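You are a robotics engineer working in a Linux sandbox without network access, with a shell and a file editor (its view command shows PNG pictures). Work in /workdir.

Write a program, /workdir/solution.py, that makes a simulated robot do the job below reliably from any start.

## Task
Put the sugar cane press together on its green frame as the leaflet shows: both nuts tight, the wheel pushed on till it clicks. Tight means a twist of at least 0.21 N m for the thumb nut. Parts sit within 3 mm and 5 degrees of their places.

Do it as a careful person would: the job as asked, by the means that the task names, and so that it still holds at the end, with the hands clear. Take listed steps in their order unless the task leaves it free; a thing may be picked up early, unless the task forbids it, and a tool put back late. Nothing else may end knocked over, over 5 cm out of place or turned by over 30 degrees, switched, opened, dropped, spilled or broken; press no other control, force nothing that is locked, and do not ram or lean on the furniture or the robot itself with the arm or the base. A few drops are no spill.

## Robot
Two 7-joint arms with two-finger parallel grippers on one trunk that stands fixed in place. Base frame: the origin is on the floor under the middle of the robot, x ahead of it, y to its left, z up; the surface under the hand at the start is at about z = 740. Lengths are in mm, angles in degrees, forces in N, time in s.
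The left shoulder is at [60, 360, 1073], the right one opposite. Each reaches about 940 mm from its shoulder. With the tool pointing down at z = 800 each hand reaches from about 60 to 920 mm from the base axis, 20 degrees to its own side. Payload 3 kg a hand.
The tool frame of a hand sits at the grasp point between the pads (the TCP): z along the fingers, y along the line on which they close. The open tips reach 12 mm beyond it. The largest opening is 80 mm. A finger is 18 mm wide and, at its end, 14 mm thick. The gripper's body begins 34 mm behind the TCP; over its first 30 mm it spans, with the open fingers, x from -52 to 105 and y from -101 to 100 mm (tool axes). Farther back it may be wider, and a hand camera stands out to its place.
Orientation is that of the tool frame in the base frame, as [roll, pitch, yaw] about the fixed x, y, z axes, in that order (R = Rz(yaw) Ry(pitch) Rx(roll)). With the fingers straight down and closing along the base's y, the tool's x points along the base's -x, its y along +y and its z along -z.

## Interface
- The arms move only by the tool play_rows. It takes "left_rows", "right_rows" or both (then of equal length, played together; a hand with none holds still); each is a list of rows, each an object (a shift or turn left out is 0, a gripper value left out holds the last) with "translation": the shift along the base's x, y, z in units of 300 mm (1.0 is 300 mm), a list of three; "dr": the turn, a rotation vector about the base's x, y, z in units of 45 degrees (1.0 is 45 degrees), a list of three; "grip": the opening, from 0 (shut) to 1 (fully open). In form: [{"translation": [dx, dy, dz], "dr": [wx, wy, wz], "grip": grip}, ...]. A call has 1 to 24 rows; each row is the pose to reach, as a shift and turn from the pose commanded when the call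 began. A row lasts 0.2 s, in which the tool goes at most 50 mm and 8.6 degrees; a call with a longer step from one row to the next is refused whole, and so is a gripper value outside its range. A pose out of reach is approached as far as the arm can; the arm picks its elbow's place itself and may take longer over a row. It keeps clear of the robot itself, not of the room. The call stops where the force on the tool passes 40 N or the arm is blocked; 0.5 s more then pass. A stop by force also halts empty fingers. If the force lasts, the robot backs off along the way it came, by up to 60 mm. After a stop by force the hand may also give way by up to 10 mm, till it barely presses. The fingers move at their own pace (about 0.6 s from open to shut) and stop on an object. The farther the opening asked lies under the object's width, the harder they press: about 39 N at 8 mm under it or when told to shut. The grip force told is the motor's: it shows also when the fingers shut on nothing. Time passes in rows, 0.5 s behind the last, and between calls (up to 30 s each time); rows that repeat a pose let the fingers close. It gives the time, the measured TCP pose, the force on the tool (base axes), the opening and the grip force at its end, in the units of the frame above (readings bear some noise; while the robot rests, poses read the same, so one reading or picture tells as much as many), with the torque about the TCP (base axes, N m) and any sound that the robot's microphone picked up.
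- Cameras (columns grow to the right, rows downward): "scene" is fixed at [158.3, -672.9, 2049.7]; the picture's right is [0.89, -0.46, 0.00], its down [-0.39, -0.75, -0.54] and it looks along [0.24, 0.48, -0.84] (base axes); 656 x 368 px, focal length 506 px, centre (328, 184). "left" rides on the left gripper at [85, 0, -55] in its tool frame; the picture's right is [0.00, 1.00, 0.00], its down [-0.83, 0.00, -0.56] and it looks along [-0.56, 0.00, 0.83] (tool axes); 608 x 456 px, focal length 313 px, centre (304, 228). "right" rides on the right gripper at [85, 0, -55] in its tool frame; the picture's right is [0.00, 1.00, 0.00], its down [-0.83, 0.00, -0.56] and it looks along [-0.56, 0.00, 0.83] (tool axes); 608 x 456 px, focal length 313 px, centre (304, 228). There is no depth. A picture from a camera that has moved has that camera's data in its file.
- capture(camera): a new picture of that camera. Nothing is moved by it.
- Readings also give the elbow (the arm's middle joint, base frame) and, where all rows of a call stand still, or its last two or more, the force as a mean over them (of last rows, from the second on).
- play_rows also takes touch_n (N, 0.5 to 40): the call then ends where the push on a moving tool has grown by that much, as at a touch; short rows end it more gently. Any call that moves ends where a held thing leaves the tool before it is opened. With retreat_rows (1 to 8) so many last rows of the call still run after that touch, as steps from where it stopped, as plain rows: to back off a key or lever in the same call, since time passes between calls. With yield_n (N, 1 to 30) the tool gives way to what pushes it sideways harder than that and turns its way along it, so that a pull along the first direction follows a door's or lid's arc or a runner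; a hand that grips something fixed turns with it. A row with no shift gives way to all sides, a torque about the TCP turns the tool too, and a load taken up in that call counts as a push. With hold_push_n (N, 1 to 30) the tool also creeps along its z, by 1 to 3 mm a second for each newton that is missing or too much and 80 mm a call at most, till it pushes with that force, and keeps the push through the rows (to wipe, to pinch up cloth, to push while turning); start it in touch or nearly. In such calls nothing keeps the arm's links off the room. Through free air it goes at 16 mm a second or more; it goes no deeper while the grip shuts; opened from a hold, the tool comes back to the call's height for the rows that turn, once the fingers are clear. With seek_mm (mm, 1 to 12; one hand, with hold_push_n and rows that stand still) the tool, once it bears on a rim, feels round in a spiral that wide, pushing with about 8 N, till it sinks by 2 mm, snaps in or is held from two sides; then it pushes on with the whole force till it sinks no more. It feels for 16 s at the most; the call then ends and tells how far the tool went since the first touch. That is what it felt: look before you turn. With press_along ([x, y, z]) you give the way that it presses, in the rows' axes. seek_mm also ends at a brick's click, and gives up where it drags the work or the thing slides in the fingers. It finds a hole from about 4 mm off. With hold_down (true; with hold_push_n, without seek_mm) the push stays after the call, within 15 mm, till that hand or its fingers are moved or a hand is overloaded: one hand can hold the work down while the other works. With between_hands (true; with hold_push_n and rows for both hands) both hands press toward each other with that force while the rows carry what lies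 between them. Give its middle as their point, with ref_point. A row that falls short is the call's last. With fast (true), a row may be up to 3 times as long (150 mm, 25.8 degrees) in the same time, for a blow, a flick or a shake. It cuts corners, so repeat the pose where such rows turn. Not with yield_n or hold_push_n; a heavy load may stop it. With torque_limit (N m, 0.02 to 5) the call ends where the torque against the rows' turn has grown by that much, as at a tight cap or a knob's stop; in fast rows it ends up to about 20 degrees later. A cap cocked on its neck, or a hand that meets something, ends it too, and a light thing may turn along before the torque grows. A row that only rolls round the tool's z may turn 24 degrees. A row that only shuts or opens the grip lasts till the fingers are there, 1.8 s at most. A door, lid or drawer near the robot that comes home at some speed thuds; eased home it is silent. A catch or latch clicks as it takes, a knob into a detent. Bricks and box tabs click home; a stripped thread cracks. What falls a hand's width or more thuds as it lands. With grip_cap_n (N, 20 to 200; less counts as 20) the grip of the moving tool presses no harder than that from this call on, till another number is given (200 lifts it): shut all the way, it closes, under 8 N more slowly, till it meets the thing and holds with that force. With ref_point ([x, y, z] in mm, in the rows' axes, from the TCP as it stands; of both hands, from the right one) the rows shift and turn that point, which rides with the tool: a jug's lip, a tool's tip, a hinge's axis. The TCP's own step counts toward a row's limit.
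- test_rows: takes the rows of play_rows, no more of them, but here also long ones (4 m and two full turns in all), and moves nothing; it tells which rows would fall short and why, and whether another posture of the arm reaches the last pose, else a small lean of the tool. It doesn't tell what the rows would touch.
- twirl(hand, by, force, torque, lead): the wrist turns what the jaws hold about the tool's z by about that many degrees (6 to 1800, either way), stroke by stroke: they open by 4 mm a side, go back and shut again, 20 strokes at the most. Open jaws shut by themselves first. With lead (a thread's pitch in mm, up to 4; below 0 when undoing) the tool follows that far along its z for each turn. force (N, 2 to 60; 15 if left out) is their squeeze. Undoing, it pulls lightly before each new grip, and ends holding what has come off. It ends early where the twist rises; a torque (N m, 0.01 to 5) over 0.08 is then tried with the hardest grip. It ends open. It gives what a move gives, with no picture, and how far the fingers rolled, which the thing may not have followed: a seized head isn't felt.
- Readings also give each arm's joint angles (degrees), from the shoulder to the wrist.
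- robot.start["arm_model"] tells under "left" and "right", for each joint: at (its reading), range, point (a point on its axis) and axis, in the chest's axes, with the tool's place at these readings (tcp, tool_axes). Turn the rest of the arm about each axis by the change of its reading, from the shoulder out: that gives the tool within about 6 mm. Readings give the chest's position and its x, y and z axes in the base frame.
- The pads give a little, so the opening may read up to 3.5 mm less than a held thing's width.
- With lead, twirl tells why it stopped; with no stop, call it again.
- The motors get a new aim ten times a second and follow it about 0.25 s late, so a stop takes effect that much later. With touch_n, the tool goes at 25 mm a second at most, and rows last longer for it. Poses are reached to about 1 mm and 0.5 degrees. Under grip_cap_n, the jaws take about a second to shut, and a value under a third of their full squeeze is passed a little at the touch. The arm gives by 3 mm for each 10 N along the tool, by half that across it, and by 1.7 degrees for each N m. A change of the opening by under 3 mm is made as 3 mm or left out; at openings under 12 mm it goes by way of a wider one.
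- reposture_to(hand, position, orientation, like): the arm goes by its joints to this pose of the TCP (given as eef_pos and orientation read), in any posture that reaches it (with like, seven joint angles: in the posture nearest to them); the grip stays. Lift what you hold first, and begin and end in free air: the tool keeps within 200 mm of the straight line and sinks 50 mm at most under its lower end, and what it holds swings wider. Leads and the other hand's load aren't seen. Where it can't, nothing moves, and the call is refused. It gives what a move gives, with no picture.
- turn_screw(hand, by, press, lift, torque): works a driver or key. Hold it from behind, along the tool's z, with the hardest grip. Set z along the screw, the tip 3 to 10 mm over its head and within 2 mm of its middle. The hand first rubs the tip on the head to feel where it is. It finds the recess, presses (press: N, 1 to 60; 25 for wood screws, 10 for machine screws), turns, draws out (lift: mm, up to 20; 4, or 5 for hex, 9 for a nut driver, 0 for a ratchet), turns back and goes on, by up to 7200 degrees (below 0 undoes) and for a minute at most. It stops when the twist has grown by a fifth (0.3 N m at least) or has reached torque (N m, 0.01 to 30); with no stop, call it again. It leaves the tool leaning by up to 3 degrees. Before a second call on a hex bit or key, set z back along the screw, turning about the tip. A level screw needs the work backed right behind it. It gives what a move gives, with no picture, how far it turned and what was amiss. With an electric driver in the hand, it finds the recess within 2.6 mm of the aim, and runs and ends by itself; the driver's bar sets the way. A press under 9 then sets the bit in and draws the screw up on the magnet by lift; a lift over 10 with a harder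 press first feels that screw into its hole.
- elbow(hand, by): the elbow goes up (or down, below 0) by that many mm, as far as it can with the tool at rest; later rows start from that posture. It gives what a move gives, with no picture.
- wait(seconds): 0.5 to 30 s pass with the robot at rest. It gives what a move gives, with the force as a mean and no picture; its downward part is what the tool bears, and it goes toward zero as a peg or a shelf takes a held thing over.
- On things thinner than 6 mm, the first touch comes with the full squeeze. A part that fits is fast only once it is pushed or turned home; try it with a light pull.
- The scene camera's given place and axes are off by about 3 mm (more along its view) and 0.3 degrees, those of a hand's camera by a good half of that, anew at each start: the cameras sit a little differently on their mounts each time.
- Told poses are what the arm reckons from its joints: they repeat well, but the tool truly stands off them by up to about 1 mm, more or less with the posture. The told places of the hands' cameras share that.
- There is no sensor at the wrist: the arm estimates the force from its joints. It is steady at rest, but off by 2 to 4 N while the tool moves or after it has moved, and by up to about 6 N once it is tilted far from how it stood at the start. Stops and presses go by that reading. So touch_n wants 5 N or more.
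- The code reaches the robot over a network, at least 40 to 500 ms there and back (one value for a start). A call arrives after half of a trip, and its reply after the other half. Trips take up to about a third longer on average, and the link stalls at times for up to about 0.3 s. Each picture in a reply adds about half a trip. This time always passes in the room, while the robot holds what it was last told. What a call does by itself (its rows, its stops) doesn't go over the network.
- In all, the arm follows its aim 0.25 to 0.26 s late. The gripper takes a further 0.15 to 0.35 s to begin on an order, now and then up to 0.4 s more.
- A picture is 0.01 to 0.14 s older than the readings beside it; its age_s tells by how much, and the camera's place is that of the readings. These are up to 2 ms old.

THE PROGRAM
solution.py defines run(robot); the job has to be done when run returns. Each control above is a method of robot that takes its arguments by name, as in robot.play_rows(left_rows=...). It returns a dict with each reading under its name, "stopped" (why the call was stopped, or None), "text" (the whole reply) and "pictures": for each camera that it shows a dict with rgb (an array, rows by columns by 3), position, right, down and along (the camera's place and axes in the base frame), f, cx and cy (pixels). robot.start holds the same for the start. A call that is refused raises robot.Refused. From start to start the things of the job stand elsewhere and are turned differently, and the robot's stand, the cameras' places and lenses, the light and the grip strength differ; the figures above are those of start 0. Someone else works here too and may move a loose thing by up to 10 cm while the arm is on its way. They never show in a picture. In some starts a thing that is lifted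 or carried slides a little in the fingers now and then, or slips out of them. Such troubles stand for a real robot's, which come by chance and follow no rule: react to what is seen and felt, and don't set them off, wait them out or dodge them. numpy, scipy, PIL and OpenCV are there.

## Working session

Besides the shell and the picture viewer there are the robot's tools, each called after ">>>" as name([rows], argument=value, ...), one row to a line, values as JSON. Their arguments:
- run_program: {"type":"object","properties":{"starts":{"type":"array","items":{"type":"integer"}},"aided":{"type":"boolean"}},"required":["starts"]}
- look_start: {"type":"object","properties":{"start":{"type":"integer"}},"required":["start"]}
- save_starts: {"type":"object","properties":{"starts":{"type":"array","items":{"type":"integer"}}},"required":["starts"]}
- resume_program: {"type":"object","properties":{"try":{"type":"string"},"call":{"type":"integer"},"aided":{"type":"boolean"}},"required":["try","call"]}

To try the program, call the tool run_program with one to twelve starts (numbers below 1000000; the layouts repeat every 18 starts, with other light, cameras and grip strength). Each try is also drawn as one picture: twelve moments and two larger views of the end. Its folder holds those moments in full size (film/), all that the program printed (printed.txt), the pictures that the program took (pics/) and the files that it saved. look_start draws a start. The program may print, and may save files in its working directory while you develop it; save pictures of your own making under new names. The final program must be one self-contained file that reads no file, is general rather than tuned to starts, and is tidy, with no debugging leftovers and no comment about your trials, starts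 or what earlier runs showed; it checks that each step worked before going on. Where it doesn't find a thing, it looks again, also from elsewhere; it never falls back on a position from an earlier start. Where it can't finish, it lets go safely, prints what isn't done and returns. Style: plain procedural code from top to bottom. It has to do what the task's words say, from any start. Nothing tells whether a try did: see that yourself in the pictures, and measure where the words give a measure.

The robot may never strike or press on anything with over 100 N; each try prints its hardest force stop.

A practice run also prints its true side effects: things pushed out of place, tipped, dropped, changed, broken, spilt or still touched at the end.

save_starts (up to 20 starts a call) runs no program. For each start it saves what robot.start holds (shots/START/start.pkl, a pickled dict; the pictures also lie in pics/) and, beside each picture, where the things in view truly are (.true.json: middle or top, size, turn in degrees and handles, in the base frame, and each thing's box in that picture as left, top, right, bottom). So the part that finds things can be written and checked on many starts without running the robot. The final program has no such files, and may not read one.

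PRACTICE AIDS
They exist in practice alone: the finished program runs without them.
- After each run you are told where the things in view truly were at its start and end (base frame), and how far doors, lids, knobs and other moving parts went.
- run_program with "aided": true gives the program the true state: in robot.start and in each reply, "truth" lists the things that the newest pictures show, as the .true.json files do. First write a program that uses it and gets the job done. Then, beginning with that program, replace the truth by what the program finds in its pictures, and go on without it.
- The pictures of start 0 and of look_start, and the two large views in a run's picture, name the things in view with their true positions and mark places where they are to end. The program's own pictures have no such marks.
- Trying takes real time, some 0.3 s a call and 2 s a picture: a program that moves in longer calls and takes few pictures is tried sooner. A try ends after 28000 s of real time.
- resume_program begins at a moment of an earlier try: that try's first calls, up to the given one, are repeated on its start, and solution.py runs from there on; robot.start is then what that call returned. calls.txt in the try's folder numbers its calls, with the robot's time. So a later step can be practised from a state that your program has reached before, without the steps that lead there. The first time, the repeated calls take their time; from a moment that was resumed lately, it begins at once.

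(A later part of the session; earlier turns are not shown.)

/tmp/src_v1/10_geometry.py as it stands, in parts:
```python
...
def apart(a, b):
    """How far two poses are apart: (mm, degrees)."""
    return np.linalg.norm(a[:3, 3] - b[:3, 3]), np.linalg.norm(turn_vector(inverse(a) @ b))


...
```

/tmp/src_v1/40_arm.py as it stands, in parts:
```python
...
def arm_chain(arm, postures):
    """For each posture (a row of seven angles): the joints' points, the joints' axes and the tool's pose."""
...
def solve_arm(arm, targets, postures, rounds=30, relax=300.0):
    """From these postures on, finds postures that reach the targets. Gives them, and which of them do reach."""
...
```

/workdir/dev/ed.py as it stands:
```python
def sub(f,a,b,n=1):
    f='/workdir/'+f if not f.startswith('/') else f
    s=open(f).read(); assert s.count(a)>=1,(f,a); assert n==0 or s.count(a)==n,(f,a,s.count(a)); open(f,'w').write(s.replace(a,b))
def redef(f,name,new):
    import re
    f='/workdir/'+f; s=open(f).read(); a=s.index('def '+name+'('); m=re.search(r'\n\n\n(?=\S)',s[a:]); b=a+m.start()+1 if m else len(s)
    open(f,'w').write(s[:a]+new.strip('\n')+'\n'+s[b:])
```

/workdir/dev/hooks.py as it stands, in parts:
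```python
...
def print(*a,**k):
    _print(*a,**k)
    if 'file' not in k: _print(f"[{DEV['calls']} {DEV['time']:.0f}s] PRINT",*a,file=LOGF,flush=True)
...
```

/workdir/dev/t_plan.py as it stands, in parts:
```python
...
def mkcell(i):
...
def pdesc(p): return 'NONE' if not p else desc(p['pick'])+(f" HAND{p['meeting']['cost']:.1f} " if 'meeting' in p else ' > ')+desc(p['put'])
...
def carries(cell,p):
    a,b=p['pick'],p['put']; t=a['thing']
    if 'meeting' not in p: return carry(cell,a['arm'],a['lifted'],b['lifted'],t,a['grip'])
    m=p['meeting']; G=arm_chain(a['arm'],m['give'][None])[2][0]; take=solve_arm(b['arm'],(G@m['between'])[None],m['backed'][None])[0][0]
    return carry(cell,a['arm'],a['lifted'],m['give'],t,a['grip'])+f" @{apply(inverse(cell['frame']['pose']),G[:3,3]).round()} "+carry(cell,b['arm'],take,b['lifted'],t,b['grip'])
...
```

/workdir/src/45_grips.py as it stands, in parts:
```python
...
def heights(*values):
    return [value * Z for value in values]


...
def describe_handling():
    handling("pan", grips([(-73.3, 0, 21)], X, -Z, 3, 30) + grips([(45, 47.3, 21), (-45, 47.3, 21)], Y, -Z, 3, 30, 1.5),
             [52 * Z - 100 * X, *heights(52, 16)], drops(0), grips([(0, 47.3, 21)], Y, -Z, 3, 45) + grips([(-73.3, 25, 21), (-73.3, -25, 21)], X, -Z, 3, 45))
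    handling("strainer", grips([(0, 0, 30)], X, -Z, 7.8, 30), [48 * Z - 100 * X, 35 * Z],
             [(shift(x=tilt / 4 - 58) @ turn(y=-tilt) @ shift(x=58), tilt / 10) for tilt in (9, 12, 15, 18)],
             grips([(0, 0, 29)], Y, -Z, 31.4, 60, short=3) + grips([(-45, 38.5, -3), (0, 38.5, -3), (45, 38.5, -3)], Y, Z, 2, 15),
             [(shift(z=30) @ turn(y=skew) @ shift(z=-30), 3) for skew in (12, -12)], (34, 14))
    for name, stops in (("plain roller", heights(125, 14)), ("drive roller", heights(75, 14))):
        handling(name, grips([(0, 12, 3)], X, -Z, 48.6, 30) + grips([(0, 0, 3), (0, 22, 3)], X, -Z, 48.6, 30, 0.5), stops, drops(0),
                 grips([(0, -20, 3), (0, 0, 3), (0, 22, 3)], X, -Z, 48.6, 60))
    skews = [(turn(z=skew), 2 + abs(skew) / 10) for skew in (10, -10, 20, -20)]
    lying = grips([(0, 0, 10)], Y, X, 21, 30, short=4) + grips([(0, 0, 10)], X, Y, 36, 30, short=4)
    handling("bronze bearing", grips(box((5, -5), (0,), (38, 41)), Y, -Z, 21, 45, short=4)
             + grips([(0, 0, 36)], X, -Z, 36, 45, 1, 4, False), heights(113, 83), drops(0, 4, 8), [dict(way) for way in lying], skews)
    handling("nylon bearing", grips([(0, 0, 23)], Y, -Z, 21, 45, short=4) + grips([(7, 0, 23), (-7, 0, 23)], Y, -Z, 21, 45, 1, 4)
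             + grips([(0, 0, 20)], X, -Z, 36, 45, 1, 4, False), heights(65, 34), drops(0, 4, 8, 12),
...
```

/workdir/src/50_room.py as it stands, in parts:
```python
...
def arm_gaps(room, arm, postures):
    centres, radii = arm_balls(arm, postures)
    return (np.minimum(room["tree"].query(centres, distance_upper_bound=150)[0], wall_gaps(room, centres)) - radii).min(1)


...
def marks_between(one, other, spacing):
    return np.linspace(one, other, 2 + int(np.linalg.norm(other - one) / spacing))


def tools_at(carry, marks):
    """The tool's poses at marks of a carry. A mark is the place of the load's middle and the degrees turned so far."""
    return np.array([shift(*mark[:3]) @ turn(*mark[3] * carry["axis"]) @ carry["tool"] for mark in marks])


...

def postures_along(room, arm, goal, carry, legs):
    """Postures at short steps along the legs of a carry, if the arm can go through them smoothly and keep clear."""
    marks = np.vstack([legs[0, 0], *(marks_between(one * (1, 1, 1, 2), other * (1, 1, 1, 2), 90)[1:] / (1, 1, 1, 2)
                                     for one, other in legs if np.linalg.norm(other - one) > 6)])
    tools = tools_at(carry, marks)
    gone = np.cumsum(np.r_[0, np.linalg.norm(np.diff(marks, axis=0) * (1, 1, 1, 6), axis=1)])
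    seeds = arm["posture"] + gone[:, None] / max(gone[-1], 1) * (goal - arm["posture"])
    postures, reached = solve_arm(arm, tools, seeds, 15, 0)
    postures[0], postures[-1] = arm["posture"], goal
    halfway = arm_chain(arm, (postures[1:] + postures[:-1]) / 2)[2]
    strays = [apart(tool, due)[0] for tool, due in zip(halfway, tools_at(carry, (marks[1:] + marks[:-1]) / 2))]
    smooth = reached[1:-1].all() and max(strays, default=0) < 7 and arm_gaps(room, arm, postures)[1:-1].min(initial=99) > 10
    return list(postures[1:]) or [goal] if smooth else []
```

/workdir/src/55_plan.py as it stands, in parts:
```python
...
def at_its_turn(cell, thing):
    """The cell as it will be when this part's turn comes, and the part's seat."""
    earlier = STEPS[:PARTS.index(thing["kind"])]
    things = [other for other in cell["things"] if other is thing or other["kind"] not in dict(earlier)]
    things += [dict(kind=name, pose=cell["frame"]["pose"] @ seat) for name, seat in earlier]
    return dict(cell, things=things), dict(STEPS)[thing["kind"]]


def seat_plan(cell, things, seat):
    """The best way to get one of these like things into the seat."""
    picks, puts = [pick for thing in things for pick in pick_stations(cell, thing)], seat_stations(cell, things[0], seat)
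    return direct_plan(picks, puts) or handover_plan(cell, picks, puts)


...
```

```bash
cd /workdir && cat src/70_handle.py src/90_run.py
```

```text
# ---------------------------------------------------------------- picking parts up and fitting them

NUT_PITCH, NUT_TRAVEL = 1.25, 8.0
NUT_TORQUES = (0.4, 0.4, 0.4, 0.33, 0.27, 0.27)


def see_load(cell, arm, view):
    """Measures how the part sits in the fingers. If the picture doesn't show it there, it is lost."""
    thing, tool = arm["load"], view["tool"]
    model, freedom, pose = KINDS[thing["kind"]]["model"], np.array([0.7, 0.2, 0.7, 0.3, 1, 0.3]), tool @ arm["hold"]
    near = [np.eye(4), shift(x=2), shift(x=-2), shift(z=3), turn(y=4), turn(y=-4)]
    far = [shift(x, 0, z) @ turn(y=a) for x, z, a in box((-5, 0, 5), (-4, 2, 8), (-21, -14, -7, 0, 7, 14, 21))]
    others = neighbours(cell, thing)
    share = fit(model, pose, [view], np.zeros(6), (2,), others)[1]
    for guesses, gain in ((near, 0.08), (far, 0.12)):
        other, other_share = fit_best(model, tool @ arm["hold"], guesses, [view], freedom, (10, 7, 4, 3, 2), others, tool)
        if other_share > share + gain:
            pose, share = other, other_share
        if share > max(0.4, 0.8 * arm["share"]):
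            break
    LOGFIT(cell, "hold", thing, pose, share, view, arm)  #dbg
    if share < 0.25:
        lose_load(cell, arm)
    arm.update(hold=inverse(tool) @ pose, share=share)
    thing["pose"] = pose


def see_frame(cell, view, spot):
    """How the frame appears shifted in this view, near this spot: that takes out the errors of the arm and its camera."""
    frame = cell["frame"]
    pose, share = fit(KINDS["frame"]["model"], frame["pose"], [view], np.array([2, 2, 1.5, 0.25, 0.25, 0.3]), (8, 5, 3, 2, 1.5),
                      neighbours(cell, frame), shift(*spot))
    LOGFRAME(cell, pose, share, view, spot)  #dbg
    return pose @ inverse(frame["pose"]) if share > 0.15 else np.eye(4)


def close_on(cell, arm, thing, grip):
    set_jaws(cell, arm, 0)
    if not max(1, grip["width"] - 4.5) < arm["opening"] < grip["width"] + 4:
        set_jaws(cell, arm, grip["openings"][0][0])
        slide(cell, arm, arm["now"] @ shift(z=-50))
        raise Setback(f"the fingers missed the {thing['kind']}")
    arm.update(load=thing, grip=grip, width=arm["opening"], hold=inverse(grip["pose"]), share=0)


def let_go(cell, arm, opening, back):
    arm["load"] = None
    set_jaws(cell, arm, opening)
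    slide(cell, arm, arm["now"] @ shift(z=-back))


def pick_up(cell, station):
    arm, thing = station["arm"], station["thing"]
    planned, views = thing["pose"], []
    on_part = inverse(planned) @ station["tool"]
    make_way_for(cell, arm)
    set_jaws(cell, arm, station["opening"])
    travel(cell, arm, station["backed"])
    for back in (32, 0):
        views.append(look(cell, arm))
        if not (find_again(cell, thing, views[-1:]) and find_again(cell, thing, views)):
            lose(cell, thing, "is not where it was")
        if max(apart(planned, thing["pose"])) > 12:
            raise Setback(f"the {thing['kind']} has shifted")
        creep(cell, arm, thing["pose"] @ on_part @ shift(z=-back))
    close_on(cell, arm, thing, station["grip"])
    thing["came_from"], begin = thing["pose"], arm["now"]
    if slide(cell, arm, shift(*LIFT) @ begin, 8):
        slide(cell, arm, begin, 10, touch_n=7)
        let_go(cell, arm, station["opening"], station["back"])
        raise Setback(f"the {thing['kind']} is caught on something")
    see_load(cell, arm, look(cell, arm))


def hand_over(cell, plan):
    giver, taker, meeting = plan["pick"]["arm"], plan["put"]["arm"], plan["meeting"]
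    thing, grip = giver["load"], plan["put"]["grip"]
    set_jaws(cell, taker, grip["openings"][0][0])
    travel(cell, giver, meeting["give"])
    travel(cell, taker, meeting["backed"])
    see_load(cell, giver, look(cell, giver))
    goal = thing["pose"] @ plan["pick"]["grip"]["pose"] @ meeting["between"]
    look(cell, taker)
    for back in (45, 0):
        creep(cell, taker, goal @ shift(z=-back))
    close_on(cell, taker, thing, grip)
    let_go(cell, giver, plan["pick"]["opening"], 70)
    see_load(cell, taker, look(cell, taker))
    make_way_for(cell, taker)


def put_aside(cell, station):
    arm, place = station["arm"], station["place"] @ station["same"]
    thing = arm["load"]
    travel(cell, arm, station["lifted"])
    see_load(cell, arm, look(cell, arm))
    creep(cell, arm, shift(z=10) @ place @ inverse(arm["hold"]))
    slide(cell, arm, shift(z=-2) @ place @ inverse(arm["hold"]), 1.2, touch_n=5)
    thing.update(pose=place, fallen=place[2, :3] @ KINDS[thing["kind"]]["rests"][0][2, :3] < 0.9 and thing["fallen"])
    let_go(cell, arm, station["opening"], station["back"])
    if not find_again(cell, thing, [look(cell, arm)]):
        cell["fallen"].add(thing["kind"])
        lose(cell, thing, "is not where it was put")


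def line_up(cell, arm, place, offset):
    """Brings the held part to this offset from its place, by the camera. Gives the tool pose that will have it in its place."""
    for _ in range(4):
        view = look(cell, arm)
        see_load(cell, arm, view)
        home = see_frame(cell, view, place[:3, 3] + offset * (0, 0.5, 0.5)) @ place @ inverse(arm["hold"])
        off, askew = apart(shift(*offset) @ home, arm["now"])
        if off < 0.35 and askew < 0.6:
            break
        creep(cell, arm, shift(*offset) @ home)
        if off < 1 and askew < 1.2:
            break
    return home


def feel_in(cell, arm, home, out):
    """Slides the held part in, giving way sideways if it catches. Gives how far it stays short of its place."""
    for options in (dict(touch_n=7), dict(touch_n=14, yield_n=4)):
        slide(cell, arm, shift(*-0.7 * out) @ home, 3, **options)
        off = (arm["now"] - home)[:3, 3]
        LOG("short", off @ out, off)  #dbg
        if off @ out < 4:
            break
        home = shift(*off - (off @ out) * out) @ home
    return off @ out


def lay_flat(cell, arm, seat):
    """Loosens the grip on the tilted strainer, and leads its tab to the middle with the nearer fingertip."""
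    arm["load"] = None
    set_jaws(cell, arm, 18)
    x, _, z = min(apply(inverse(seat) @ arm["now"], box((0,), (-9, 9), (12,))), key=lambda tip: tip[0])
    slide(cell, arm, shift(*seat[:3, :3] @ (-3.9 - x, 0, 25 - z)) @ arm["now"], 2, touch_n=7)


def tighten(cell, arm, nut):
    """Lets the nut settle on its stud, where it has this pose, and turns it down. Tells whether it has got tight."""
    arm["load"], turned = None, 0.0
    set_jaws(cell, arm, arm["width"] + 7)
    top = nut @ arm["grip"]["pose"] @ shift(z=-2.5)
    slide(cell, arm, top, 3, touch_n=7)
    for torque in NUT_TORQUES:
        reply = command(cell, arm, "twirl", hand=arm["hand"], by=1800, force=35, torque=torque, lead=NUT_PITCH)
        if "torque" in (reply["stopped"] or ""):
            return True
        turned += abs(reply["fingers rolled"])
        due = top @ shift(z=min(NUT_PITCH * turned / 360, NUT_TRAVEL))
        slide(cell, arm, shift(*(due - arm["now"])[:3, 3]) @ arm["now"], 3, touch_n=7)
    return False


def click_on(cell, arm, out, clicks):
    """Pushes the wheel straight on, harder each time, till there is one more click. Tells whether there was."""
    for push in (18, 30, 30):
        if cell["clicks"] == clicks:
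            command(cell, arm, "play_rows", **{arm["hand"] + "_rows": [{}] * 15}, hold_push_n=push, press_along=list(-out))
    for _ in range(3):
        if cell["clicks"] == clicks and slide(cell, arm, shift(*-4 * out) @ arm["now"], 0.3):
            break
    return cell["clicks"] > clicks


def fit_in(cell, station, seat):
    """Brings the held part into its seat, makes it fast if it has to be, lets go of it and checks that it sits there."""
    arm, place, seat = station["arm"], station["place"] @ station["same"], cell["frame"]["pose"] @ seat
    thing, name, out = arm["load"], arm["load"]["kind"], seat[:3, 2]
    stops = [seat[:3, :3] @ stop for stop in KINDS[name]["stops"]]
    travel(cell, arm, station["lifted"])
    home = line_up(cell, arm, place, stops[0])
    for stop in stops[1:]:
        creep(cell, arm, shift(*stop) @ home)
    home = line_up(cell, arm, place, stops[-1])
    clicks, fast = cell["clicks"], True
    if feel_in(cell, arm, home, out) > (9 if name == "nut" else 4):
        for stop in stops[::-1]:
            slide(cell, arm, shift(*stop) @ home, 8)
        raise Setback(f"the {name} did not go in")
    if name == "strainer":
        lay_flat(cell, arm, home @ arm["hold"] @ inverse(place) @ seat)
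    if name == "nut":
        fast = tighten(cell, arm, home @ arm["hold"])
    if name == "wheel":
        fast = click_on(cell, arm, out, clicks)
    LOG("fast", fast)  #dbg
    EXTRA(cell, arm)  #dbg
    let_go(cell, arm, station["opening"], 50)
    thing["pose"] = place if name == "wheel" else seat @ station["same"]
    check_seat(cell, arm, thing, out)
    if not fast:
        cell["doubts"].append(f"the {name} is in its place but did not prove to be fast")


def check_seat(cell, arm, thing, out):
    """Looks whether the part has the pose that it should have by now; if it seems not to, from above as well."""
    model, wanted, views = KINDS[thing["kind"]]["model"], thing["pose"], [look(cell, arm)]
    guesses = [shift(*height * out) for height in (0, 4, 9, 16)]
    for more in ((), (20, 0), (40, -40 * arm["side"])):
        views += look_down(cell, arm, *wanted[:2, 3], 380, *more) if more else []
        seen = [dict(view, pose=inverse(see_frame(cell, view, wanted[:3, 3])) @ view["pose"]) for view in views]
        pose, share = fit_best(model, wanted, guesses, seen, np.ones(6), (6, 4, 3, 2, 1.5), neighbours(cell, thing))
        LOGFIT(cell, "seat", thing, pose, share, seen[-1])  #dbg
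        if share > 0.3 and close(pose, wanted):
            thing["seated"] = True
            return
    cell["fallen"].add(thing["kind"])
    lose(cell, thing, "is not in its place")


def close(pose, wanted):
    off, askew = apart(pose, wanted)
    return off < 3 and askew < 5


# ---------------------------------------------------------------- the job

ATTEMPTS = 10


def set_up(robot):
    start = robot.start
    cell = dict(robot=robot, arms={}, things=[], fallen=set(), clicks=0, doubts=[], table=dict(z=740.0, low=(200, -520), high=(900, 520)))
    for hand, (x, y) in zip(HANDS, ((380, 470), (380, -380))):
        arm = cell["arms"][hand] = read_arm(start, hand)
        arm.update(posture=np.array(start[hand + "_joint angles"]), opening=start[hand + "_gripper_width"], now=told_pose(start, hand),
                   load=None, failures=[], mount_error=find_mount_error([start["pictures"][hand]]))
        arm["home"] = solve_arm(arm, (shift(x, y, 1300) @ DOWN)[None], arm["posture"][None])[0][0]
    return cell


def carry_out(cell, plan, seat=None):
    """Picks a part up and seats it or puts it aside. Grips that fail with the part still at hand are shunned after that."""
    LOGPLAN(cell, plan)  #dbg
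    try:
        pick_up(cell, plan["pick"])
        if "meeting" in plan:
            hand_over(cell, plan)
        if "aside" in plan:
            put_aside(cell, plan["put"])
        else:
            fit_in(cell, plan["put"], seat)
    except Setback:
        for station in [] if cell["lost"]["kind"] else [plan["pick"], plan["put"]]:
            station["arm"]["failures"].append((station["thing"]["kind"], station["grip"]["number"]))
        raise


def clear_the_way(cell, name):
    """Moves parts of later steps that lie badly to a free place, while they can be got at."""
    for thing in loose_things(cell, set(PARTS) - {name}):
        if "lies_badly" not in thing:
            thing["lies_badly"] = lies_badly(cell, thing)
        plan = thing["lies_badly"] and park_plan(cell, thing)
        if plan:
            carry_out(cell, plan)
            thing["lies_badly"] = False


def put_down(cell, arm):
    put = held_plan(cell, arm)
    if not put:
        raise Setback(f"there is no place to put the {arm['load']['kind']} down")
    put_aside(cell, put)


def try_step(cell, name, seat, attempt):
    """One try at getting a part into its seat, from whatever state the last try has left."""
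    for arm in cell["arms"].values():
        if arm["load"]:
            make_way_for(cell, arm)
            put = arm["load"]["kind"] == name and attempt % 3 and held_plan(cell, arm, seat)
            if put:
                return fit_in(cell, put, seat)
            put_down(cell, arm)
    if cell["lost"]["kind"] or not loose_things(cell, [name]):
        look_for(cell, cell["lost"]["kind"] or name, attempt)
    for thing in loose_things(cell, {name} - {"nut", "wheel"}):
        if any(close(thing["pose"], cell["frame"]["pose"] @ seat @ same) for same in KINDS[name]["alike"]):
            return thing.update(seated=True)
    clear_the_way(cell, name)
    things = loose_things(cell, [name])
    if not things:
        raise Setback(f"the {name} is not to be seen")
    things = [thing for thing in things if thing["fallen"]] or things
    plan = seat_plan(cell, things, seat)
    righting = things[0]["fallen"] and (not plan or "meeting" in plan) and name != "guard" and park_plan(cell, things[0], 1)
    if plan and not righting:
        return carry_out(cell, plan, seat)
    for thing in sorted(loose_things(cell, PARTS), key=lambda thing: apart(thing["pose"], things[0]["pose"])[0])[:3]:
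        plan = righting or park_plan(cell, thing)
        if plan:
            carry_out(cell, plan)
            raise Setback(f"the {name} could not be fitted from where it lay")
    lose(cell, things[0], "is out of reach")


def do_step(cell, name, seat):
    for attempt in range(ATTEMPTS):
        try:
            try_step(cell, name, seat, attempt)
            return True
        except Setback as setback:
            print(f"Setback: {setback}.")
    return False


def rest_arms(cell):
    """Puts down what the hands still hold, and takes them clear."""
    for arm in arms_in_turn(cell) * 2:
        try:
            if arm["load"]:
                put_down(cell, arm)
            travel(cell, arm, arm["home"])
        except Setback as setback:
            print(f"Setback: {setback}.")


def run(robot):
    cell, steps = set_up(robot), list(STEPS)
    try:
        survey(cell)
        while steps and do_step(cell, *steps[0]):
            steps.pop(0)
    except Setback as setback:
        print(f"Setback: {setback}.")
    rest_arms(cell)
    for doubt in cell["doubts"]:
        print(f"Not sure: {doubt}.")
    print("Not done: " + ", ".join(name for name, _ in steps) + "." if steps else "All parts of the press are in their places.")
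```

```bash
cd /workdir && cat dev/t_plan.py dev/dv2.py dev/hooks.py dev/build.py dev/drop.py dev/ed.py dev/lg.sh
```

```text
exec(open('/workdir/dev/dv2.py').read())
def mkcell(i):
    d=load_survey(i); things=[dict(t,seated=False,fallen=False) for t in pickle.load(open(f'/workdir/dev/known{i}.pkl','rb'))]; F=things[0]['pose']; things[0]['seated']=True
    st=dict(d['start'])
    class R: start=st
    global find_mount_error
    find_mount_error=lambda p: np.eye(4)
    cell=set_up(R); cell.update(things=things,frame=things[0]); set_frame(cell,F)
    for a in cell['arms'].values(): a.update(at_home(a))
    return cell
def desc(s):
    return f"{s['arm']['hand'][0]}#{s['grip']['number']} c{s['cost']:.1f} t{np.degrees(np.arccos(-s['tool'][2,2].clip(-1,1))):.0f}"
def pdesc(p): return 'NONE' if not p else desc(p['pick'])+(f" HAND{p['meeting']['cost']:.1f} " if 'meeting' in p else ' > ')+desc(p['put'])
_low=low_route
def low_route(*a):
    r=_low(*a); LOW[0]=bool(r); return r
LOW=[0]
def carry(cell,arm,q0,q1,thing,grip):
    t0=time.time(); arm.update(posture=q0,now=arm_chain(arm,q0[None])[2][0],load=thing,hold=inverse(grip['pose']),opening=grip['width'])
    qs=route(cell,arm,q1); hold=arm['hold']; arm.update(at_home(arm),load=None)
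    if not qs: return 'NOWAY'
    qs=[q0]+qs; path=np.vstack([np.linspace(a,b,10) for a,b in zip(qs,qs[1:])]); T=arm_chain(arm,path)[2]@hold; m=KINDS[thing['kind']]['model']
    h=np.array([apply(t,m['corners'])[:,2].min() for t in T])-cell['table']['z']; ds=np.linalg.norm(np.diff([apply(t,m['middle']) for t in T],axis=0),axis=1)
    return f"{'' if LOW[0] else 'OLD '}n{len(qs)-1} L{ds.sum():.0f} hi{ds[h[1:]>100].sum():.0f} max{h.max():.0f} {time.time()-t0:.0f}s"
def carries(cell,p):
    a,b=p['pick'],p['put']; t=a['thing']
    if 'meeting' not in p: return carry(cell,a['arm'],a['lifted'],b['lifted'],t,a['grip'])
    m=p['meeting']; G=arm_chain(a['arm'],m['give'][None])[2][0]; take=solve_arm(b['arm'],(G@m['between'])[None],m['backed'][None])[0][0]
    return carry(cell,a['arm'],a['lifted'],m['give'],t,a['grip'])+f" @{apply(inverse(cell['frame']['pose']),G[:3,3]).round()} "+carry(cell,b['arm'],take,b['lifted'],t,b['grip'])
if __name__=='__main__':
  for i in map(int,sys.argv[1:]):
    cell=mkcell(i); out=[]; T0=time.time(); F=cell['frame']['pose']
    bad=[t for t in cell['things'] if t['kind'] in PARTS and lies_badly(cell,t)]; T1=time.time()
    for k,(name,seat) in enumerate(STEPS):
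        for t in list(bad):
            p=park_plan(cell,t)
            if p:
                out.append(f"PARK{k} {t['kind'][:6]} {pdesc(p)} {carries(cell,p)}"); bad=[b for b in bad if b is not t]; t['pose']=p['put']['place']
        loose=[t for t in cell['things'] if t['kind']==name and not t.get('seated')]
        p=seat_plan(cell,loose,seat)
        if not p:
            for t in sorted([t for t in cell['things'] if t['kind'] in PARTS and not t.get('seated')],key=lambda t:np.linalg.norm(t['pose'][:2,3]-loose[0]['pose'][:2,3]))[:3]:
                q=park_plan(cell,t)
                if q: out.append(f"CLEAR {t['kind'][:6]} {pdesc(q)} {carries(cell,q)}"); t['pose']=q['put']['place']; p=seat_plan(cell,loose,seat); break
        thing=p['pick']['thing'] if p else loose[0]; bad=[b for b in bad if b is not thing]
        c=carries(cell,p) if p else ''
        if os.environ.get('ALL') or not p or 'meeting' in p or p['pick']['cost']>7 or p['put']['cost']>(12 if 'nyl' in name else 7) or 'OLD' in c or 'NOWAY' in c or (k<2 and int(c.split('max')[1].split()[0])>100): out.append(f'{name[:6]} {pdesc(p)} {c}')
        thing.update(seated=True,pose=F@seat)
    print(i,f'{T1-T0:.0f}+{time.time()-T1:.0f}s',('\n   ' if os.environ.get('ALL') else ' | ').join(out),flush=True)
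import sys,glob,pickle,json,time,os
os.environ['OMP_NUM_THREADS']='1'; os.environ['OPENBLAS_NUM_THREADS']='1'
sys.path.insert(0,'/workdir/dev')
exec(open('/workdir/dev/dv.py').read())
for f in sorted(glob.glob('/workdir/src/*.py')): exec(compile(open(f).read(),f,'exec'))
exec(open('/workdir/dev/truth.py').read())
np.set_printoptions(suppress=True,precision=1,linewidth=170)
def cmp_truth(thing,truth):
    c=[t for t in truth if NAMES.get(t['name'])==thing['kind']]
    if not c: return None
    m=KINDS[thing['kind']]['model']; best=None
    for t in c:
        if thing['kind']=='guard':
            pts=apply(thing['pose'],m['corners']); mid=apply(thing['pose'],m['middle']); e=(np.linalg.norm(mid-t['centre']),abs(np.degrees(np.arccos(np.clip(thing['pose'][2,2],-1,1)))-t['tilt']) if t['tilt']<90 else abs(np.degrees(np.arccos(abs(thing['pose'][2,2])))-90))
            e=(e[0],min(e[1],abs(np.degrees(np.arccos(np.clip(-thing['pose'][2,2],-1,1)))-t['tilt'])))
        else: e=min((apart(thing['pose']@s,true_pose(t)) for s in KINDS[thing['kind']]['alike']),key=lambda a:a[0]+a[1])
        if thing['kind']=='nut': e=(e[0],0)
        if best is None or e[0]<best[0]: best=e
    return best


# ---- dev hooks
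import pickle, time, traceback, os, re
np.set_printoptions(suppress=True,precision=1,linewidth=200)
DEV=dict(truth={},n=0,calls=0,t0=time.process_time(),time=0)
NAMES={'juice pan':'pan','strainer':'strainer','plain roller':'plain roller','drive roller':'drive roller','bronze bearing':'bronze bearing','nylon bearing':'nylon bearing','finger guard':'guard','top plate':'top plate','thumb nut':'nut','hand wheel':'wheel','roller rest':'rest','guard stand':'stand','leaflet':'leaflet'}
LOGF=open('log.txt','w')
def LOG(*a): print(f"[{DEV['calls']} {DEV['time']:.0f}s]",*[round(float(x),2) if isinstance(x,(float,np.floating)) else x for x in a],file=LOGF,flush=True)
def LOGCALL(cell,arm,control,arguments,r):
    DEV['time']=r['time_s']; h=arm['hand']
    snd=[l for l in r['text'].split('\n') if 'sound' in l.lower() or 'heard' in l.lower()]
    extra={k:v for k,v in arguments.items() if not k.endswith('_rows') and k not in('position','orientation','like','hand')}
    if r['stopped'] or snd or control not in('play_rows','reposture_to') or 'hold_push_n' in extra:
        LOG(' !',control,h,extra,r['stopped'],snd,'F',r[h+'_force'],'w',r[h+'_gripper_width'], r.get('fingers rolled',''),r[h+'_eef_pos'] if control=='twirl' or 'hold_push_n' in extra else '')
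    elif VERBOSE: LOG('  ',control,h,extra,r[h+'_eef_pos'],'F',r[h+'_force'],'w',r[h+'_gripper_width'],np.round(r[h+'_joint angles']))
def LOGLOOK(cell,arm,view): view['id']=DEV['calls']
def truth_of(thing,pose):
    mid=apply(pose,KINDS[thing['kind']]['model']['middle'])
    c=[t for t in DEV.get('now',[]) if NAMES.get(t['name'])==thing['kind']]
    if not c: return ''
    t=min(c,key=lambda t:np.linalg.norm(mid-t['centre'])); return f"true{np.array(t['centre'])-mid} tilt{t['tilt']}"
def draw(view,items,name):
    im=cv2.resize((255*(view['rgb']/255.)**.7).astype(np.uint8),None,fx=1.5,fy=1.5,interpolation=cv2.INTER_CUBIC)
    for (m,T,others),col in zip(items,[(255,0,255),(0,255,255)]):
        for u,v in (project(view,apply(T,visible_edges(m,T,view,others)[0]))+.5)*1.5-.5: cv2.circle(im,(int(round(u)),int(round(v))),1,col,-1)
    cv2.imwrite(name,im[::-1,::-1,::-1],[cv2.IMWRITE_JPEG_QUALITY,85])
def LOGFIT(cell,tag,thing,pose,share,view,arm=None):
    if tag=='found': return LOG(tag,thing['kind'],pose[:3,3],share)
    if arm: d=inverse(view['tool'])@pose@inverse(arm['hold']); d=np.r_[d[:3,3],turn_vector(d)]
    else: d=np.r_[pose[:3,3]-thing['pose'][:3,3],turn_vector(pose@inverse(thing['pose']))]
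    LOG(' ',tag,thing['kind'],d,share,truth_of(thing,pose))
    view.setdefault('items',[]).insert(0,(KINDS[thing['kind']]['model'],pose,[] if arm else neighbours(cell,thing)))
    draw(view,view['items'],f"v{view['id']:03d}.jpg")
    if arm: pickle.dump(dict(view={k:view[k] for k in('tool','pose','f','centre','rgb')},opening=arm['opening'],kind=thing['kind'],hold=arm['hold'],pose=pose,things=[dict(t) for t in cell['things']]),open(f"h{view['id']:03d}.pkl",'wb')) if SAVE else None
def LOGFRAME(cell,pose,share,view,spot):
    d=pose@inverse(cell['frame']['pose']); LOG('   frame',apply(d,spot)-spot,turn_vector(d).round(2),share)
    view.setdefault('items',[]).append((KINDS['frame']['model'],pose,neighbours(cell,cell['frame']))); draw(view,view['items'],f"v{view['id']:03d}.jpg")
def desc(s): return f"{s['arm']['hand'][0]}#{s['grip']['number']} c{s['cost']:.1f} o{s['opening']-s['grip']['width']:.0f} b{s['back']} t{np.degrees(np.arccos(-s['tool'][2,2].clip(-1,1))):.0f}"
def LOGPLAN(cell,p): LOG('PLAN',p['pick']['thing']['kind'],desc(p['pick']),'HAND' if 'meeting' in p else 'ASIDE' if 'aside' in p else '>',desc(p['put']),f"cpu{time.process_time()-DEV['t0']:.0f}")
def CHECKPOINT(cell,loc):
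    pickle.dump(dict(cell={k:v for k,v in cell.items() if k!='robot'},loc={k:v for k,v in loc.items() if k!='cell'}),open(f"c{DEV['calls']:03d}.pkl",'wb'))
def EXTRA(cell,arm): pass
def LOGOFFER(spot,offers): pass
def LOGLOST(cell,arm,thing):
    p=(arm['now']@arm['hold'])[:3,3]; LOG('LOST',thing['kind'],'from pick',p-thing['came_from'][:3,3],'in frame',apply(inverse(cell['frame']['pose']),p))
def LOGRUMMAGE(cell,name,views):
    DEV['t1']=time.process_time()
    pickle.dump(dict(name=name,views=[{k:v[k] for k in('tool','pose','f','centre','rgb','blind','id')} for v in views],known=[{k:t[k] for k in('kind','pose','seated','fallen')} for t in cell['things']],table=cell['table'],lost_at=cell['lost']['pose'][:3,3],truth=DEV.get('all',[]),
      arms={h:{k:v for k,v in a.items() if k!='load'} for h,a in cell['arms'].items()}),open(f"r{DEV['calls']:03d}.pkl",'wb'))
def LOGFOUND(cell,name,views):
    t=cell['things'][-1]; dt=f"{time.process_time()-DEV['t1']:.0f}s"
    if missing(cell,[name]) and t['kind']!=name: return LOG('RUMMAGE',name,'NONE',dt)
    L=inverse(cell['frame']['pose'])@t['pose']; DEV['now']=DEV.get('all',[])
    LOG('RUMMAGE',name,L[:3,3],'up',L[2,:3],t['merit'],truth_of(t,t['pose']),dt)
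    for v in views[:4]: draw(v,[(KINDS[name]['model'],t['pose'],neighbours(cell,t))],f"v{v['id']:03d}.jpg")
class Stop(BaseException): pass
def STOP(cell): raise Stop()
class Spy:
    def __init__(s,robot): s.r=robot; s.start=robot.start; s.Refused=robot.Refused
    def __getattr__(s,name):
        def call(**kw):
            try: r=getattr(s.r,name)(**kw)
            except s.Refused as e:
                LOG(' ! refused',name,str(e)[:60],{k:np.round(v).tolist() if k!='hand' else v for k,v in kw.items() if 'rows' not in k},'at',{h:np.round(DEV['r'][h+'_joint angles']).tolist() for h in HANDS}); raise
            if name!='capture': DEV['r']=r
            DEV['calls']+=1
            if name=='capture' and 'truth' in r:
                DEV['now']=r['truth']; names={t['name'] for t in r['truth']}; DEV['all']=r['truth']+[t for t in DEV.get('all',[]) if t['name'] not in names]
            return r
        return call
_print=print
def print(*a,**k):
    _print(*a,**k)
    if 'file' not in k: _print(f"[{DEV['calls']} {DEV['time']:.0f}s] PRINT",*a,file=LOGF,flush=True)
VERBOSE=False; SAVE=True
_run=run
def run(robot):
    try: _run(Spy(robot))
    except Stop: pass
    except Exception: traceback.print_exc(file=__import__('sys').stdout)
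    LOG('END cpu',time.process_time()-DEV['t0'])
import sys,glob
src=''.join(open(f).read() for f in sorted(glob.glob('/workdir/src/*.py')))
if sys.argv[1:]==['final']: src=''.join(l for l in src.splitlines(True) if not l.rstrip().endswith('#dbg'))
else:
    src+=open('/workdir/dev/hooks.py').read()
    for extra in sys.argv[1:]: src+='\n'+(open(extra).read() if extra.endswith('.py') else extra)+'\n'
compile(src,'solution.py','exec'); open('/workdir/solution.py','w').write(src); print(len(src.splitlines()),'lines')
# provoked drops (practice only): DROPS = {kind: fraction of the carry}
import random
DROPPED=set()
_fit_in=fit_in
def fit_in(cell,station,seat):
    arm=station['arm']; name=arm['load']['kind']; key=(name,tuple(seat[:3,3]))
    rng=random.Random(str((key,cell['frame']['pose'][:3,3].round(1).tolist())))
    if key not in DROPPED and rng.random()<DROP_CHANCE.get(name,DROP_CHANCE.get('*',0)):
        DROPPED.add(key); qs=[arm['posture']]+route(cell,arm,station['lifted'])
        if len(qs)>1:
            path=np.vstack([np.linspace(a,b,30) for a,b in zip(qs,qs[1:])]); P=arm_chain(arm,path)[2][:,:3,3]
            s=np.r_[0,np.cumsum(np.linalg.norm(np.diff(P,axis=0),axis=1))]; f=rng.uniform(*DROP_RANGE)
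            k=min(np.searchsorted(s,f*s[-1]),len(s)-1); k0=np.searchsorted(s,max(s[k]-90,0))
            for q in qs[1:k0//30+1]+[path[k0]]:
                if np.abs(q-arm['posture']).max()>1: swing(cell,arm,q)
            T0=arm_chain(arm,path[k0][None])[2][0]; T1=arm_chain(arm,path[k][None])[2][0]; way=(T1-T0)[:3,3]; spin=turn_vector(T1@inverse(T0))
            n=max(4,int(np.linalg.norm(spin)/8)+1)
            rows=[dict(translation=list(way*(j+1)/n/300),dr=list(spin*(j+1)/n/45)) for j in range(n)]
            for r in rows[-2:]: r['grip']=min(1,(arm['width']+16)/80)
            LOG('DROP',name,f)
            command(cell,arm,'play_rows',**{arm['hand']+'_rows':rows}); command(cell,arm,'wait',seconds=1); lose_load(cell,arm)
    return _fit_in(cell,station,seat)
def tighten(cell,arm,nut): arm['load']=None; return True
_check_seat=check_seat
def check_seat(cell,arm,thing,out):
    if thing['kind']=='nut': thing['seated']=True; thing['pose']=shift(z=8)@thing['pose']; return
    _check_seat(cell,arm,thing,out)
ATTEMPTS=5
def sub(f,a,b,n=1):
    f='/workdir/'+f if not f.startswith('/') else f
    s=open(f).read(); assert s.count(a)>=1,(f,a); assert n==0 or s.count(a)==n,(f,a,s.count(a)); open(f,'w').write(s.replace(a,b))
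def redef(f,name,new):
    import re
    f='/workdir/'+f; s=open(f).read(); a=s.index('def '+name+'('); m=re.search(r'\n\n\n(?=\S)',s[a:]); b=a+m.start()+1 if m else len(s)
    open(f,'w').write(s[:a]+new.strip('\n')+'\n'+s[b:])
#!/bin/bash
# lg.sh RUNGLOB [pattern]
for d in /workdir/runs/$1*; do echo "== $(basename $d)"; grep -E "${2:-PLAN|PRINT|short|seat |!|twirl|push|name}" $d/log.txt | sed -e 's/; the commanded pose.*\] F/ F/; s/the force on the tool changed by as much as was asked/touch/; s/stopped in //; s/play_rows //' | cut -c1-${3:-130}; done
```

```bash
cd /workdir && cat > dev/t_low.py <<'EOF'
exec(open('/workdir/dev/t_plan.py').read().split("if __name__")[0])
i=int(sys.argv[1]); name=sys.argv[2]
cell=mkcell(i); thing=[t for t in cell['things'] if t['kind']==name][0]
later,seat=at_its_turn(cell,thing)
p=seat_plan(later,[thing],seat); print(pdesc(p))
_pa=postures_along; cnt=[0]
def postures_along(room,arm,goal,carry,legs):
    r=_pa(room,arm,goal,carry,legs); cnt[0]+=1
    if cnt[0]<6 or r:
        marks = np.vstack([legs[0, 0], *(marks_between(one * (1, 1, 1, 2), other * (1, 1, 1, 2), 90)[1:] / (1, 1, 1, 2) for one, other in legs if np.linalg.norm(other - one) > 6)])
        tools = tools_at(carry, marks)
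        gone = np.cumsum(np.r_[0, np.linalg.norm(np.diff(marks, axis=0) * (1, 1, 1, 6), axis=1)])
        seeds = arm["posture"] + gone[:, None] / max(gone[-1], 1) * (goal - arm["posture"])
        postures, reached = solve_arm(arm, tools, seeds, 15, 0)
        print(cnt[0],bool(r),reached.astype(int),arm_gaps(room,arm,postures).round()); 
        if cnt[0]==1 or r: print(marks); print(postures)
    return r
print(carries(later,p),cnt)
EOF
python dev/t_low.py 1 "plain roller"; python dev/t_low.py 2 "plain roller"
```

```text
l#2 c2.2 t15 > l#2 c1.8 t45
1 False [1 1 1 1 1 1 1 1] [189. 269. 352. 362. 307. 257. 215. 215.]
[[552.8 270.6 813.    0. ]
 [552.8 270.6 893.1   0. ]
 [552.8 270.6 973.1   0. ]
 [543.4 204.1 973.1  15. ]
 [534.  137.5 973.1  30.1]
 [524.5  71.  973.1  45.1]
 [515.1   4.4 973.1  60.2]
 [515.1   4.4 951.1  60.2]]
[[-10.7  21.2  13.6 140.7 -54.3   6.2 -36. ]
 [-19.9   7.1  28.  146.3 -21.9  13.5 -62.7]
 [-11.6  -5.7  22.8 145.4  -1.1  25.2 -78.5]
 [ -4.8   0.7  23.  133.   -0.2  46.4 -72.3]
 [  4.6  10.7  19.6 118.1   2.9  65.6 -67.6]
 [ 14.4  22.7  14.7 101.    8.6  83.7 -63.9]
 [ 22.7  37.   10.   80.6  17.  101.8 -59.7]
 [ 24.   38.2   8.3  81.6  17.5  99.8 -60.9]]
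2 False [1 1 1 1 1 1 1 1] [189. 269. 352. 349. 348. 349. 326. 215.]
OLD n3 L708 hi663 max345 1s [2]
l#2 c2.5 t15 > l#2 c1.9 t45
1 False [1 1 1 1 1 1 1 1] [188. 274. 354. 375. 323. 264. 214. 214.]
[[520.  304.7 811.    0. ]
 [520.  304.7 891.    0. ]
 [520.  304.7 971.    0. ]
 [518.9 229.7 971.   15.2]
 [517.8 154.8 971.   30.5]
 [516.7  79.8 971.   45.7]
 [515.6   4.8 971.   61. ]
 [515.6   4.8 948.9  61. ]]
[[ -17.5   18.8   13.8  146.9  -57.9    0.6  -47.2]
 [ -32.8    1.8   39.5  154.3   -0.9    9.4  -92.8]
 [ -12.   -11.9   20.4  152.4   11.3   24.2 -101.3]
 [  -9.3   -4.6   25.3  139.2    4.3   45.   -85. ]
 [   1.8    7.3   21.3  122.8    3.6   64.4  -74.2]
 [  13.2   21.1   15.5  103.7    8.3   82.9  -66.9]
 [  22.7   37.3    9.9   80.5   16.9  101.9  -59.9]
 [  24.    38.5    8.2   81.4   17.3   99.8  -61.2]]
OLD n2 L728 hi677 max345 1s [1]
```

```bash
cd /workdir && python - <<'EOF'
exec(open('dev/ed.py').read())
redef('src/50_room.py','postures_along','''
def postures_along(room, arm, goal, carry, legs):
    """Postures at short steps along the legs of a carry, if the arm can go through them smoothly and keep clear."""
    marks = np.vstack([legs[0, 0], *(marks_between(one * (1, 1, 1, 2), other * (1, 1, 1, 2), 110)[1:] / (1, 1, 1, 2)
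                                     for one, other in legs if np.linalg.norm(other - one) > 6)])
    gone = np.cumsum(np.r_[0, np.linalg.norm(np.diff(marks, axis=0) * (1, 1, 1, 6), axis=1)])
    postures = arm["posture"] + gone[:, None] / max(gone[-1], 1) * (goal - arm["posture"])
    for _ in range(3):
        postures, reached = solve_arm(arm, tools_at(carry, marks), postures, 15, 0)
        postures[0], postures[-1] = arm["posture"], goal
        if not reached[1:-1].all() or arm_gaps(room, arm, postures)[1:-1].min(initial=99) < 10:
            break
        middles, halfway = (marks[1:] + marks[:-1]) / 2, (postures[1:] + postures[:-1]) / 2
        astray = np.flatnonzero([apart(tool, due)[0] > 7 for tool, due in zip(arm_chain(arm, halfway)[2], tools_at(carry, middles))])
        if not len(astray):
            return list(postures[1:]) or [goal]
        marks, postures = np.insert(marks, astray + 1, middles[astray], 0), np.insert(postures, astray + 1, halfway[astray], 0)
    return []
''')
sub('src/45_grips.py','(("plain roller", heights(125, 14)), ("drive roller", heights(75, 14)))','(("plain roller", heights(132, 14)), ("drive roller", heights(81, 14)))')
EOF
python dev/t_low.py 1 "plain roller"; python dev/t_low.py 2 "drive roller"
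```

```text
l#2 c2.2 t15 > l#2 c1.9 t45
1 True [1 1 1 1 1 1 1 1] [189. 208. 209. 291. 215. 215. 215. 215.]
[[552.8 270.6 813.    0. ]
 [552.8 270.6 833.1   0. ]
 [515.2 224.4 833.1   0. ]
 [515.2 224.4 895.6  30.1]
 [515.2 224.4 958.1  60.2]
 [515.2 151.1 958.1  60.2]
 [515.2  77.8 958.1  60.2]
 [515.2   4.4 958.1  60.2]]
[[-10.7  21.2  13.6 140.7 -54.3   6.2 -36. ]
 [-14.3  17.8  18.2 142.5 -47.3   8.  -42.2]
 [ -3.5  14.6  13.4 146.4 -51.1   7.  -31.7]
 [-10.1  11.7  26.  130.8  -1.2  53.2 -73.6]
 [ -0.2  23.7  14.6 103.8   5.1  97.  -75.9]
 [  7.9  26.9  12.9  98.9   9.5  97.3 -70.7]
 [ 16.1  31.5  10.8  91.6  13.6  98.3 -65.7]
 [ 24.   37.8   8.3  81.3  17.5 100.5 -60.7]]
n10 L430 hi312 max190 1s [1]
l#2 c1.7 t15 > l#2 c1.7 t30
1 True [1 1 1 1 1 1 1 1] [208. 246. 230. 215. 184. 155. 210. 265.]
[[595.  278.7 810.9   0. ]
 [595.  278.7 851.    0. ]
 [610.3 190.5 851.    0. ]
 [625.6 102.4 851.    0. ]
 [625.6 102.4 903.7   9. ]
 [625.6 102.4 956.4  18. ]
 [570.6  47.4 956.4  18. ]
 [515.6  -7.6 956.4  18. ]]
[[  5.6  29.4   2.2 116.5  -2.1  49.2 -90.6]
 [  5.7  24.7   2.2 116.8  -1.7  53.5 -90.9]
 [ 11.9  29.3   4.2 109.   -0.6  56.6 -83.7]
 [ 17.8  35.9   5.8  97.8   0.   61.  -77. ]
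 [ 17.2  35.7   5.5  89.3   3.7  76.7 -74.4]
 [ 16.6  37.4   5.   78.7   7.4  92.4 -70.5]
 [ 20.8  31.6   6.8  88.7   9.8  87.2 -65.7]
 [ 25.5  27.8   8.7  95.2  12.4  83.  -60.6]]
n7 L481 hi250 max190 1s [1]
```

```bash
cd /workdir; (python dev/t_plan.py 0 1 2 3 4 5 6 7 8 > /tmp/p0.txt 2>&1 &) ; python dev/t_plan.py 9 10 11 12 13 14 15 16 17 > /tmp/p1.txt 2>&1; sleep 20; cat /tmp/p0.txt /tmp/p1.txt
```

```text
Still running in the background as job /tmp/bash_jobs.1000/9418d99fed16 (pid 5405).
```

```bash
sleep 30; cat /tmp/p0.txt /tmp/p1.txt
```

```text
0 25+53s PARK0 guard l#95 c4.5 t15 > l#95 c15.2 t15 OLD n3 L805 hi673 max214 4s | guard l#94 c2.6 t0 HAND5.3 r#7 c4.1 t0 n8 L396 hi0 max79 0s @[-160.  320.  130.] n6 L423 hi105 max143 1s
1 39+62s PARK0 nut l#6 c3.6 t15 > l#6 c8.7 t15 n6 L371 hi0 max65 1s | guard r#94 c2.6 t1 HAND4.7 l#2 c4.0 t0 n6 L214 hi0 max89 0s @[ 120. -320.  130.] n8 L475 hi170 max143 1s
2 41+66s PARK0 nylon  r#26 c8.3 t30 > r#26 c6.9 t30 n4 L178 hi0 max35 0s | guard r#94 c2.6 t5 HAND4.4 l#2 c4.0 t0 n4 L149 hi0 max89 0s @[ 120. -320.  130.] n8 L478 hi204 max144 1s
3 33+71s PARK0 nut l#4 c4.2 t15 > l#4 c8.2 t15 n7 L522 hi0 max85 3s | PARK0 nylon  r#37 c9.3 t15 > r#37 c7.7 t15 n10 L825 hi0 max85 2s | guard r#93 c2.9 t14 HAND6.4 l#2 c3.9 t0 n10 L355 hi4 max101 1s @[ 120. -210.  200.] n8 L370 hi370 max144 1s
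4 38+65s PARK0 nut l#1 c2.6 t0 > l#1 c7.6 t0 n7 L310 hi0 max45 1s | guard r#87 c2.7 t1 HAND4.7 l#2 c4.0 t0 n6 L203 hi0 max89 0s @[ -20. -320.  130.] n7 L434 hi170 max143 1s
5 40+80s PARK0 bronze r#59 c2.3 t0 > r#59 c5.3 t0 n3 L49 hi0 max35 0s | guard r#73 c2.3 t1 HAND7.7 l#32 c4.6 t90 n8 L411 hi82 max178 0s @[ 120. -210.  270.] n15 L411 hi411 max178 0s | top pl r#2 c5.6 t0 > r#2 c2.1 t0 OLD n2 L893 hi631 max382 26s
6 28+41s 
7 47+70s PARK0 bronze l#66 c2.2 t0 > l#66 c6.7 t0 n8 L523 hi0 max65 1s | PARK0 nylon  r#52 c2.8 t0 > r#52 c6.6 t0 n3 L59 hi0 max35 0s | pan l#2 c2.2 t0 > l#2 c2.3 t0 n8 L427 hi125 max160 1s | guard r#94 c2.7 t2 HAND4.9 l#2 c4.0 t0 n5 L259 hi0 max89 0s @[ 120. -320.  130.] n8 L477 hi204 max144 1s
8 31+45s 
9 37+59s PARK0 nut l#6 c4.3 t15 > l#6 c8.6 t15 n8 L559 hi0 max45 1s | guard r#94 c2.7 t22 HAND4.7 l#2 c3.9 t0 n5 L171 hi0 max89 0s @[ 120. -320.  130.] n8 L475 hi170 max143 1s
10 37+60s PARK0 nut l#6 c3.6 t15 > l#6 c9.4 t15 n7 L661 hi538 max205 2s | guard r#94 c2.7 t2 HAND5.0 l#2 c3.9 t0 n5 L229 hi0 max91 0s @[ 120. -320.  130.] n8 L475 hi170 max143 1s
11 36+57s PARK0 nut l#1 c2.8 t0 > l#1 c7.2 t0 n4 L138 hi0 max35 0s | guard r#94 c2.6 t1 HAND5.1 l#2 c4.2 t0 n7 L372 hi0 max89 1s @[ -20. -320.  130.] n8 L442 hi169 max143 1s
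12 33+58s PARK0 nylon  l#2 c2.6 t15 > l#2 c6.8 t15 n5 L163 hi0 max35 0s | guard r#79 c2.9 t11 HAND5.2 l#12 c4.3 t0 n10 L443 hi0 max89 1s @[ -20. -320.  130.] n9 L433 hi169 max143 1s
13 34+73s PARK0 nut r#13 c4.1 t15 > r#13 c7.9 t15 n5 L211 hi0 max35 0s | PARK0 nut l#5 c3.2 t0 > l#5 c8.0 t0 n7 L454 hi0 max45 1s | pan r#15 c5.7 t30 > r#15 c6.7 t30 NOWAY | guard r#94 c2.7 t5 HAND4.7 l#2 c3.9 t0 n4 L224 hi0 max89 0s @[ 120. -320.  130.] n8 L475 hi170 max143 1s
14 29+68s PARK0 nut l#13 c3.5 t15 > l#13 c9.2 t15 n6 L311 hi0 max65 1s | strain l#7 c3.4 t0 > l#7 c4.8 t18 n11 L680 hi582 max206 13s
15 41+90s guard r#79 c2.8 t15 HAND5.2 l#32 c4.4 t90 OLD n3 L515 hi412 max247 1s @[ 120. -210.  130.] OLD n3 L977 hi956 max433 6s | top pl r#7 c5.7 t0 > r#7 c2.1 t0 NOWAY
16 27+80s PARK0 nut l#0 c3.4 t0 > l#0 c7.3 t0 n7 L414 hi0 max45 1s
17 43+76s PARK0 strain l#3 c3.1 t15 > l#3 c6.1 t15 n4 L135 hi0 max35 0s | PARK0 bronze l#58 c2.4 t15 > l#58 c6.2 t15 n6 L366 hi0 max65 1s | PARK0 nylon  r#3 c2.7 t0 > r#3 c6.3 t0 n3 L61 hi0 max35 0s | guard r#93 c3.2 t14 HAND5.7 l#2 c4.0 t0 n6 L246 hi76 max152 0s @[ 120. -210.  200.] n8 L496 hi310 max152 1s
```

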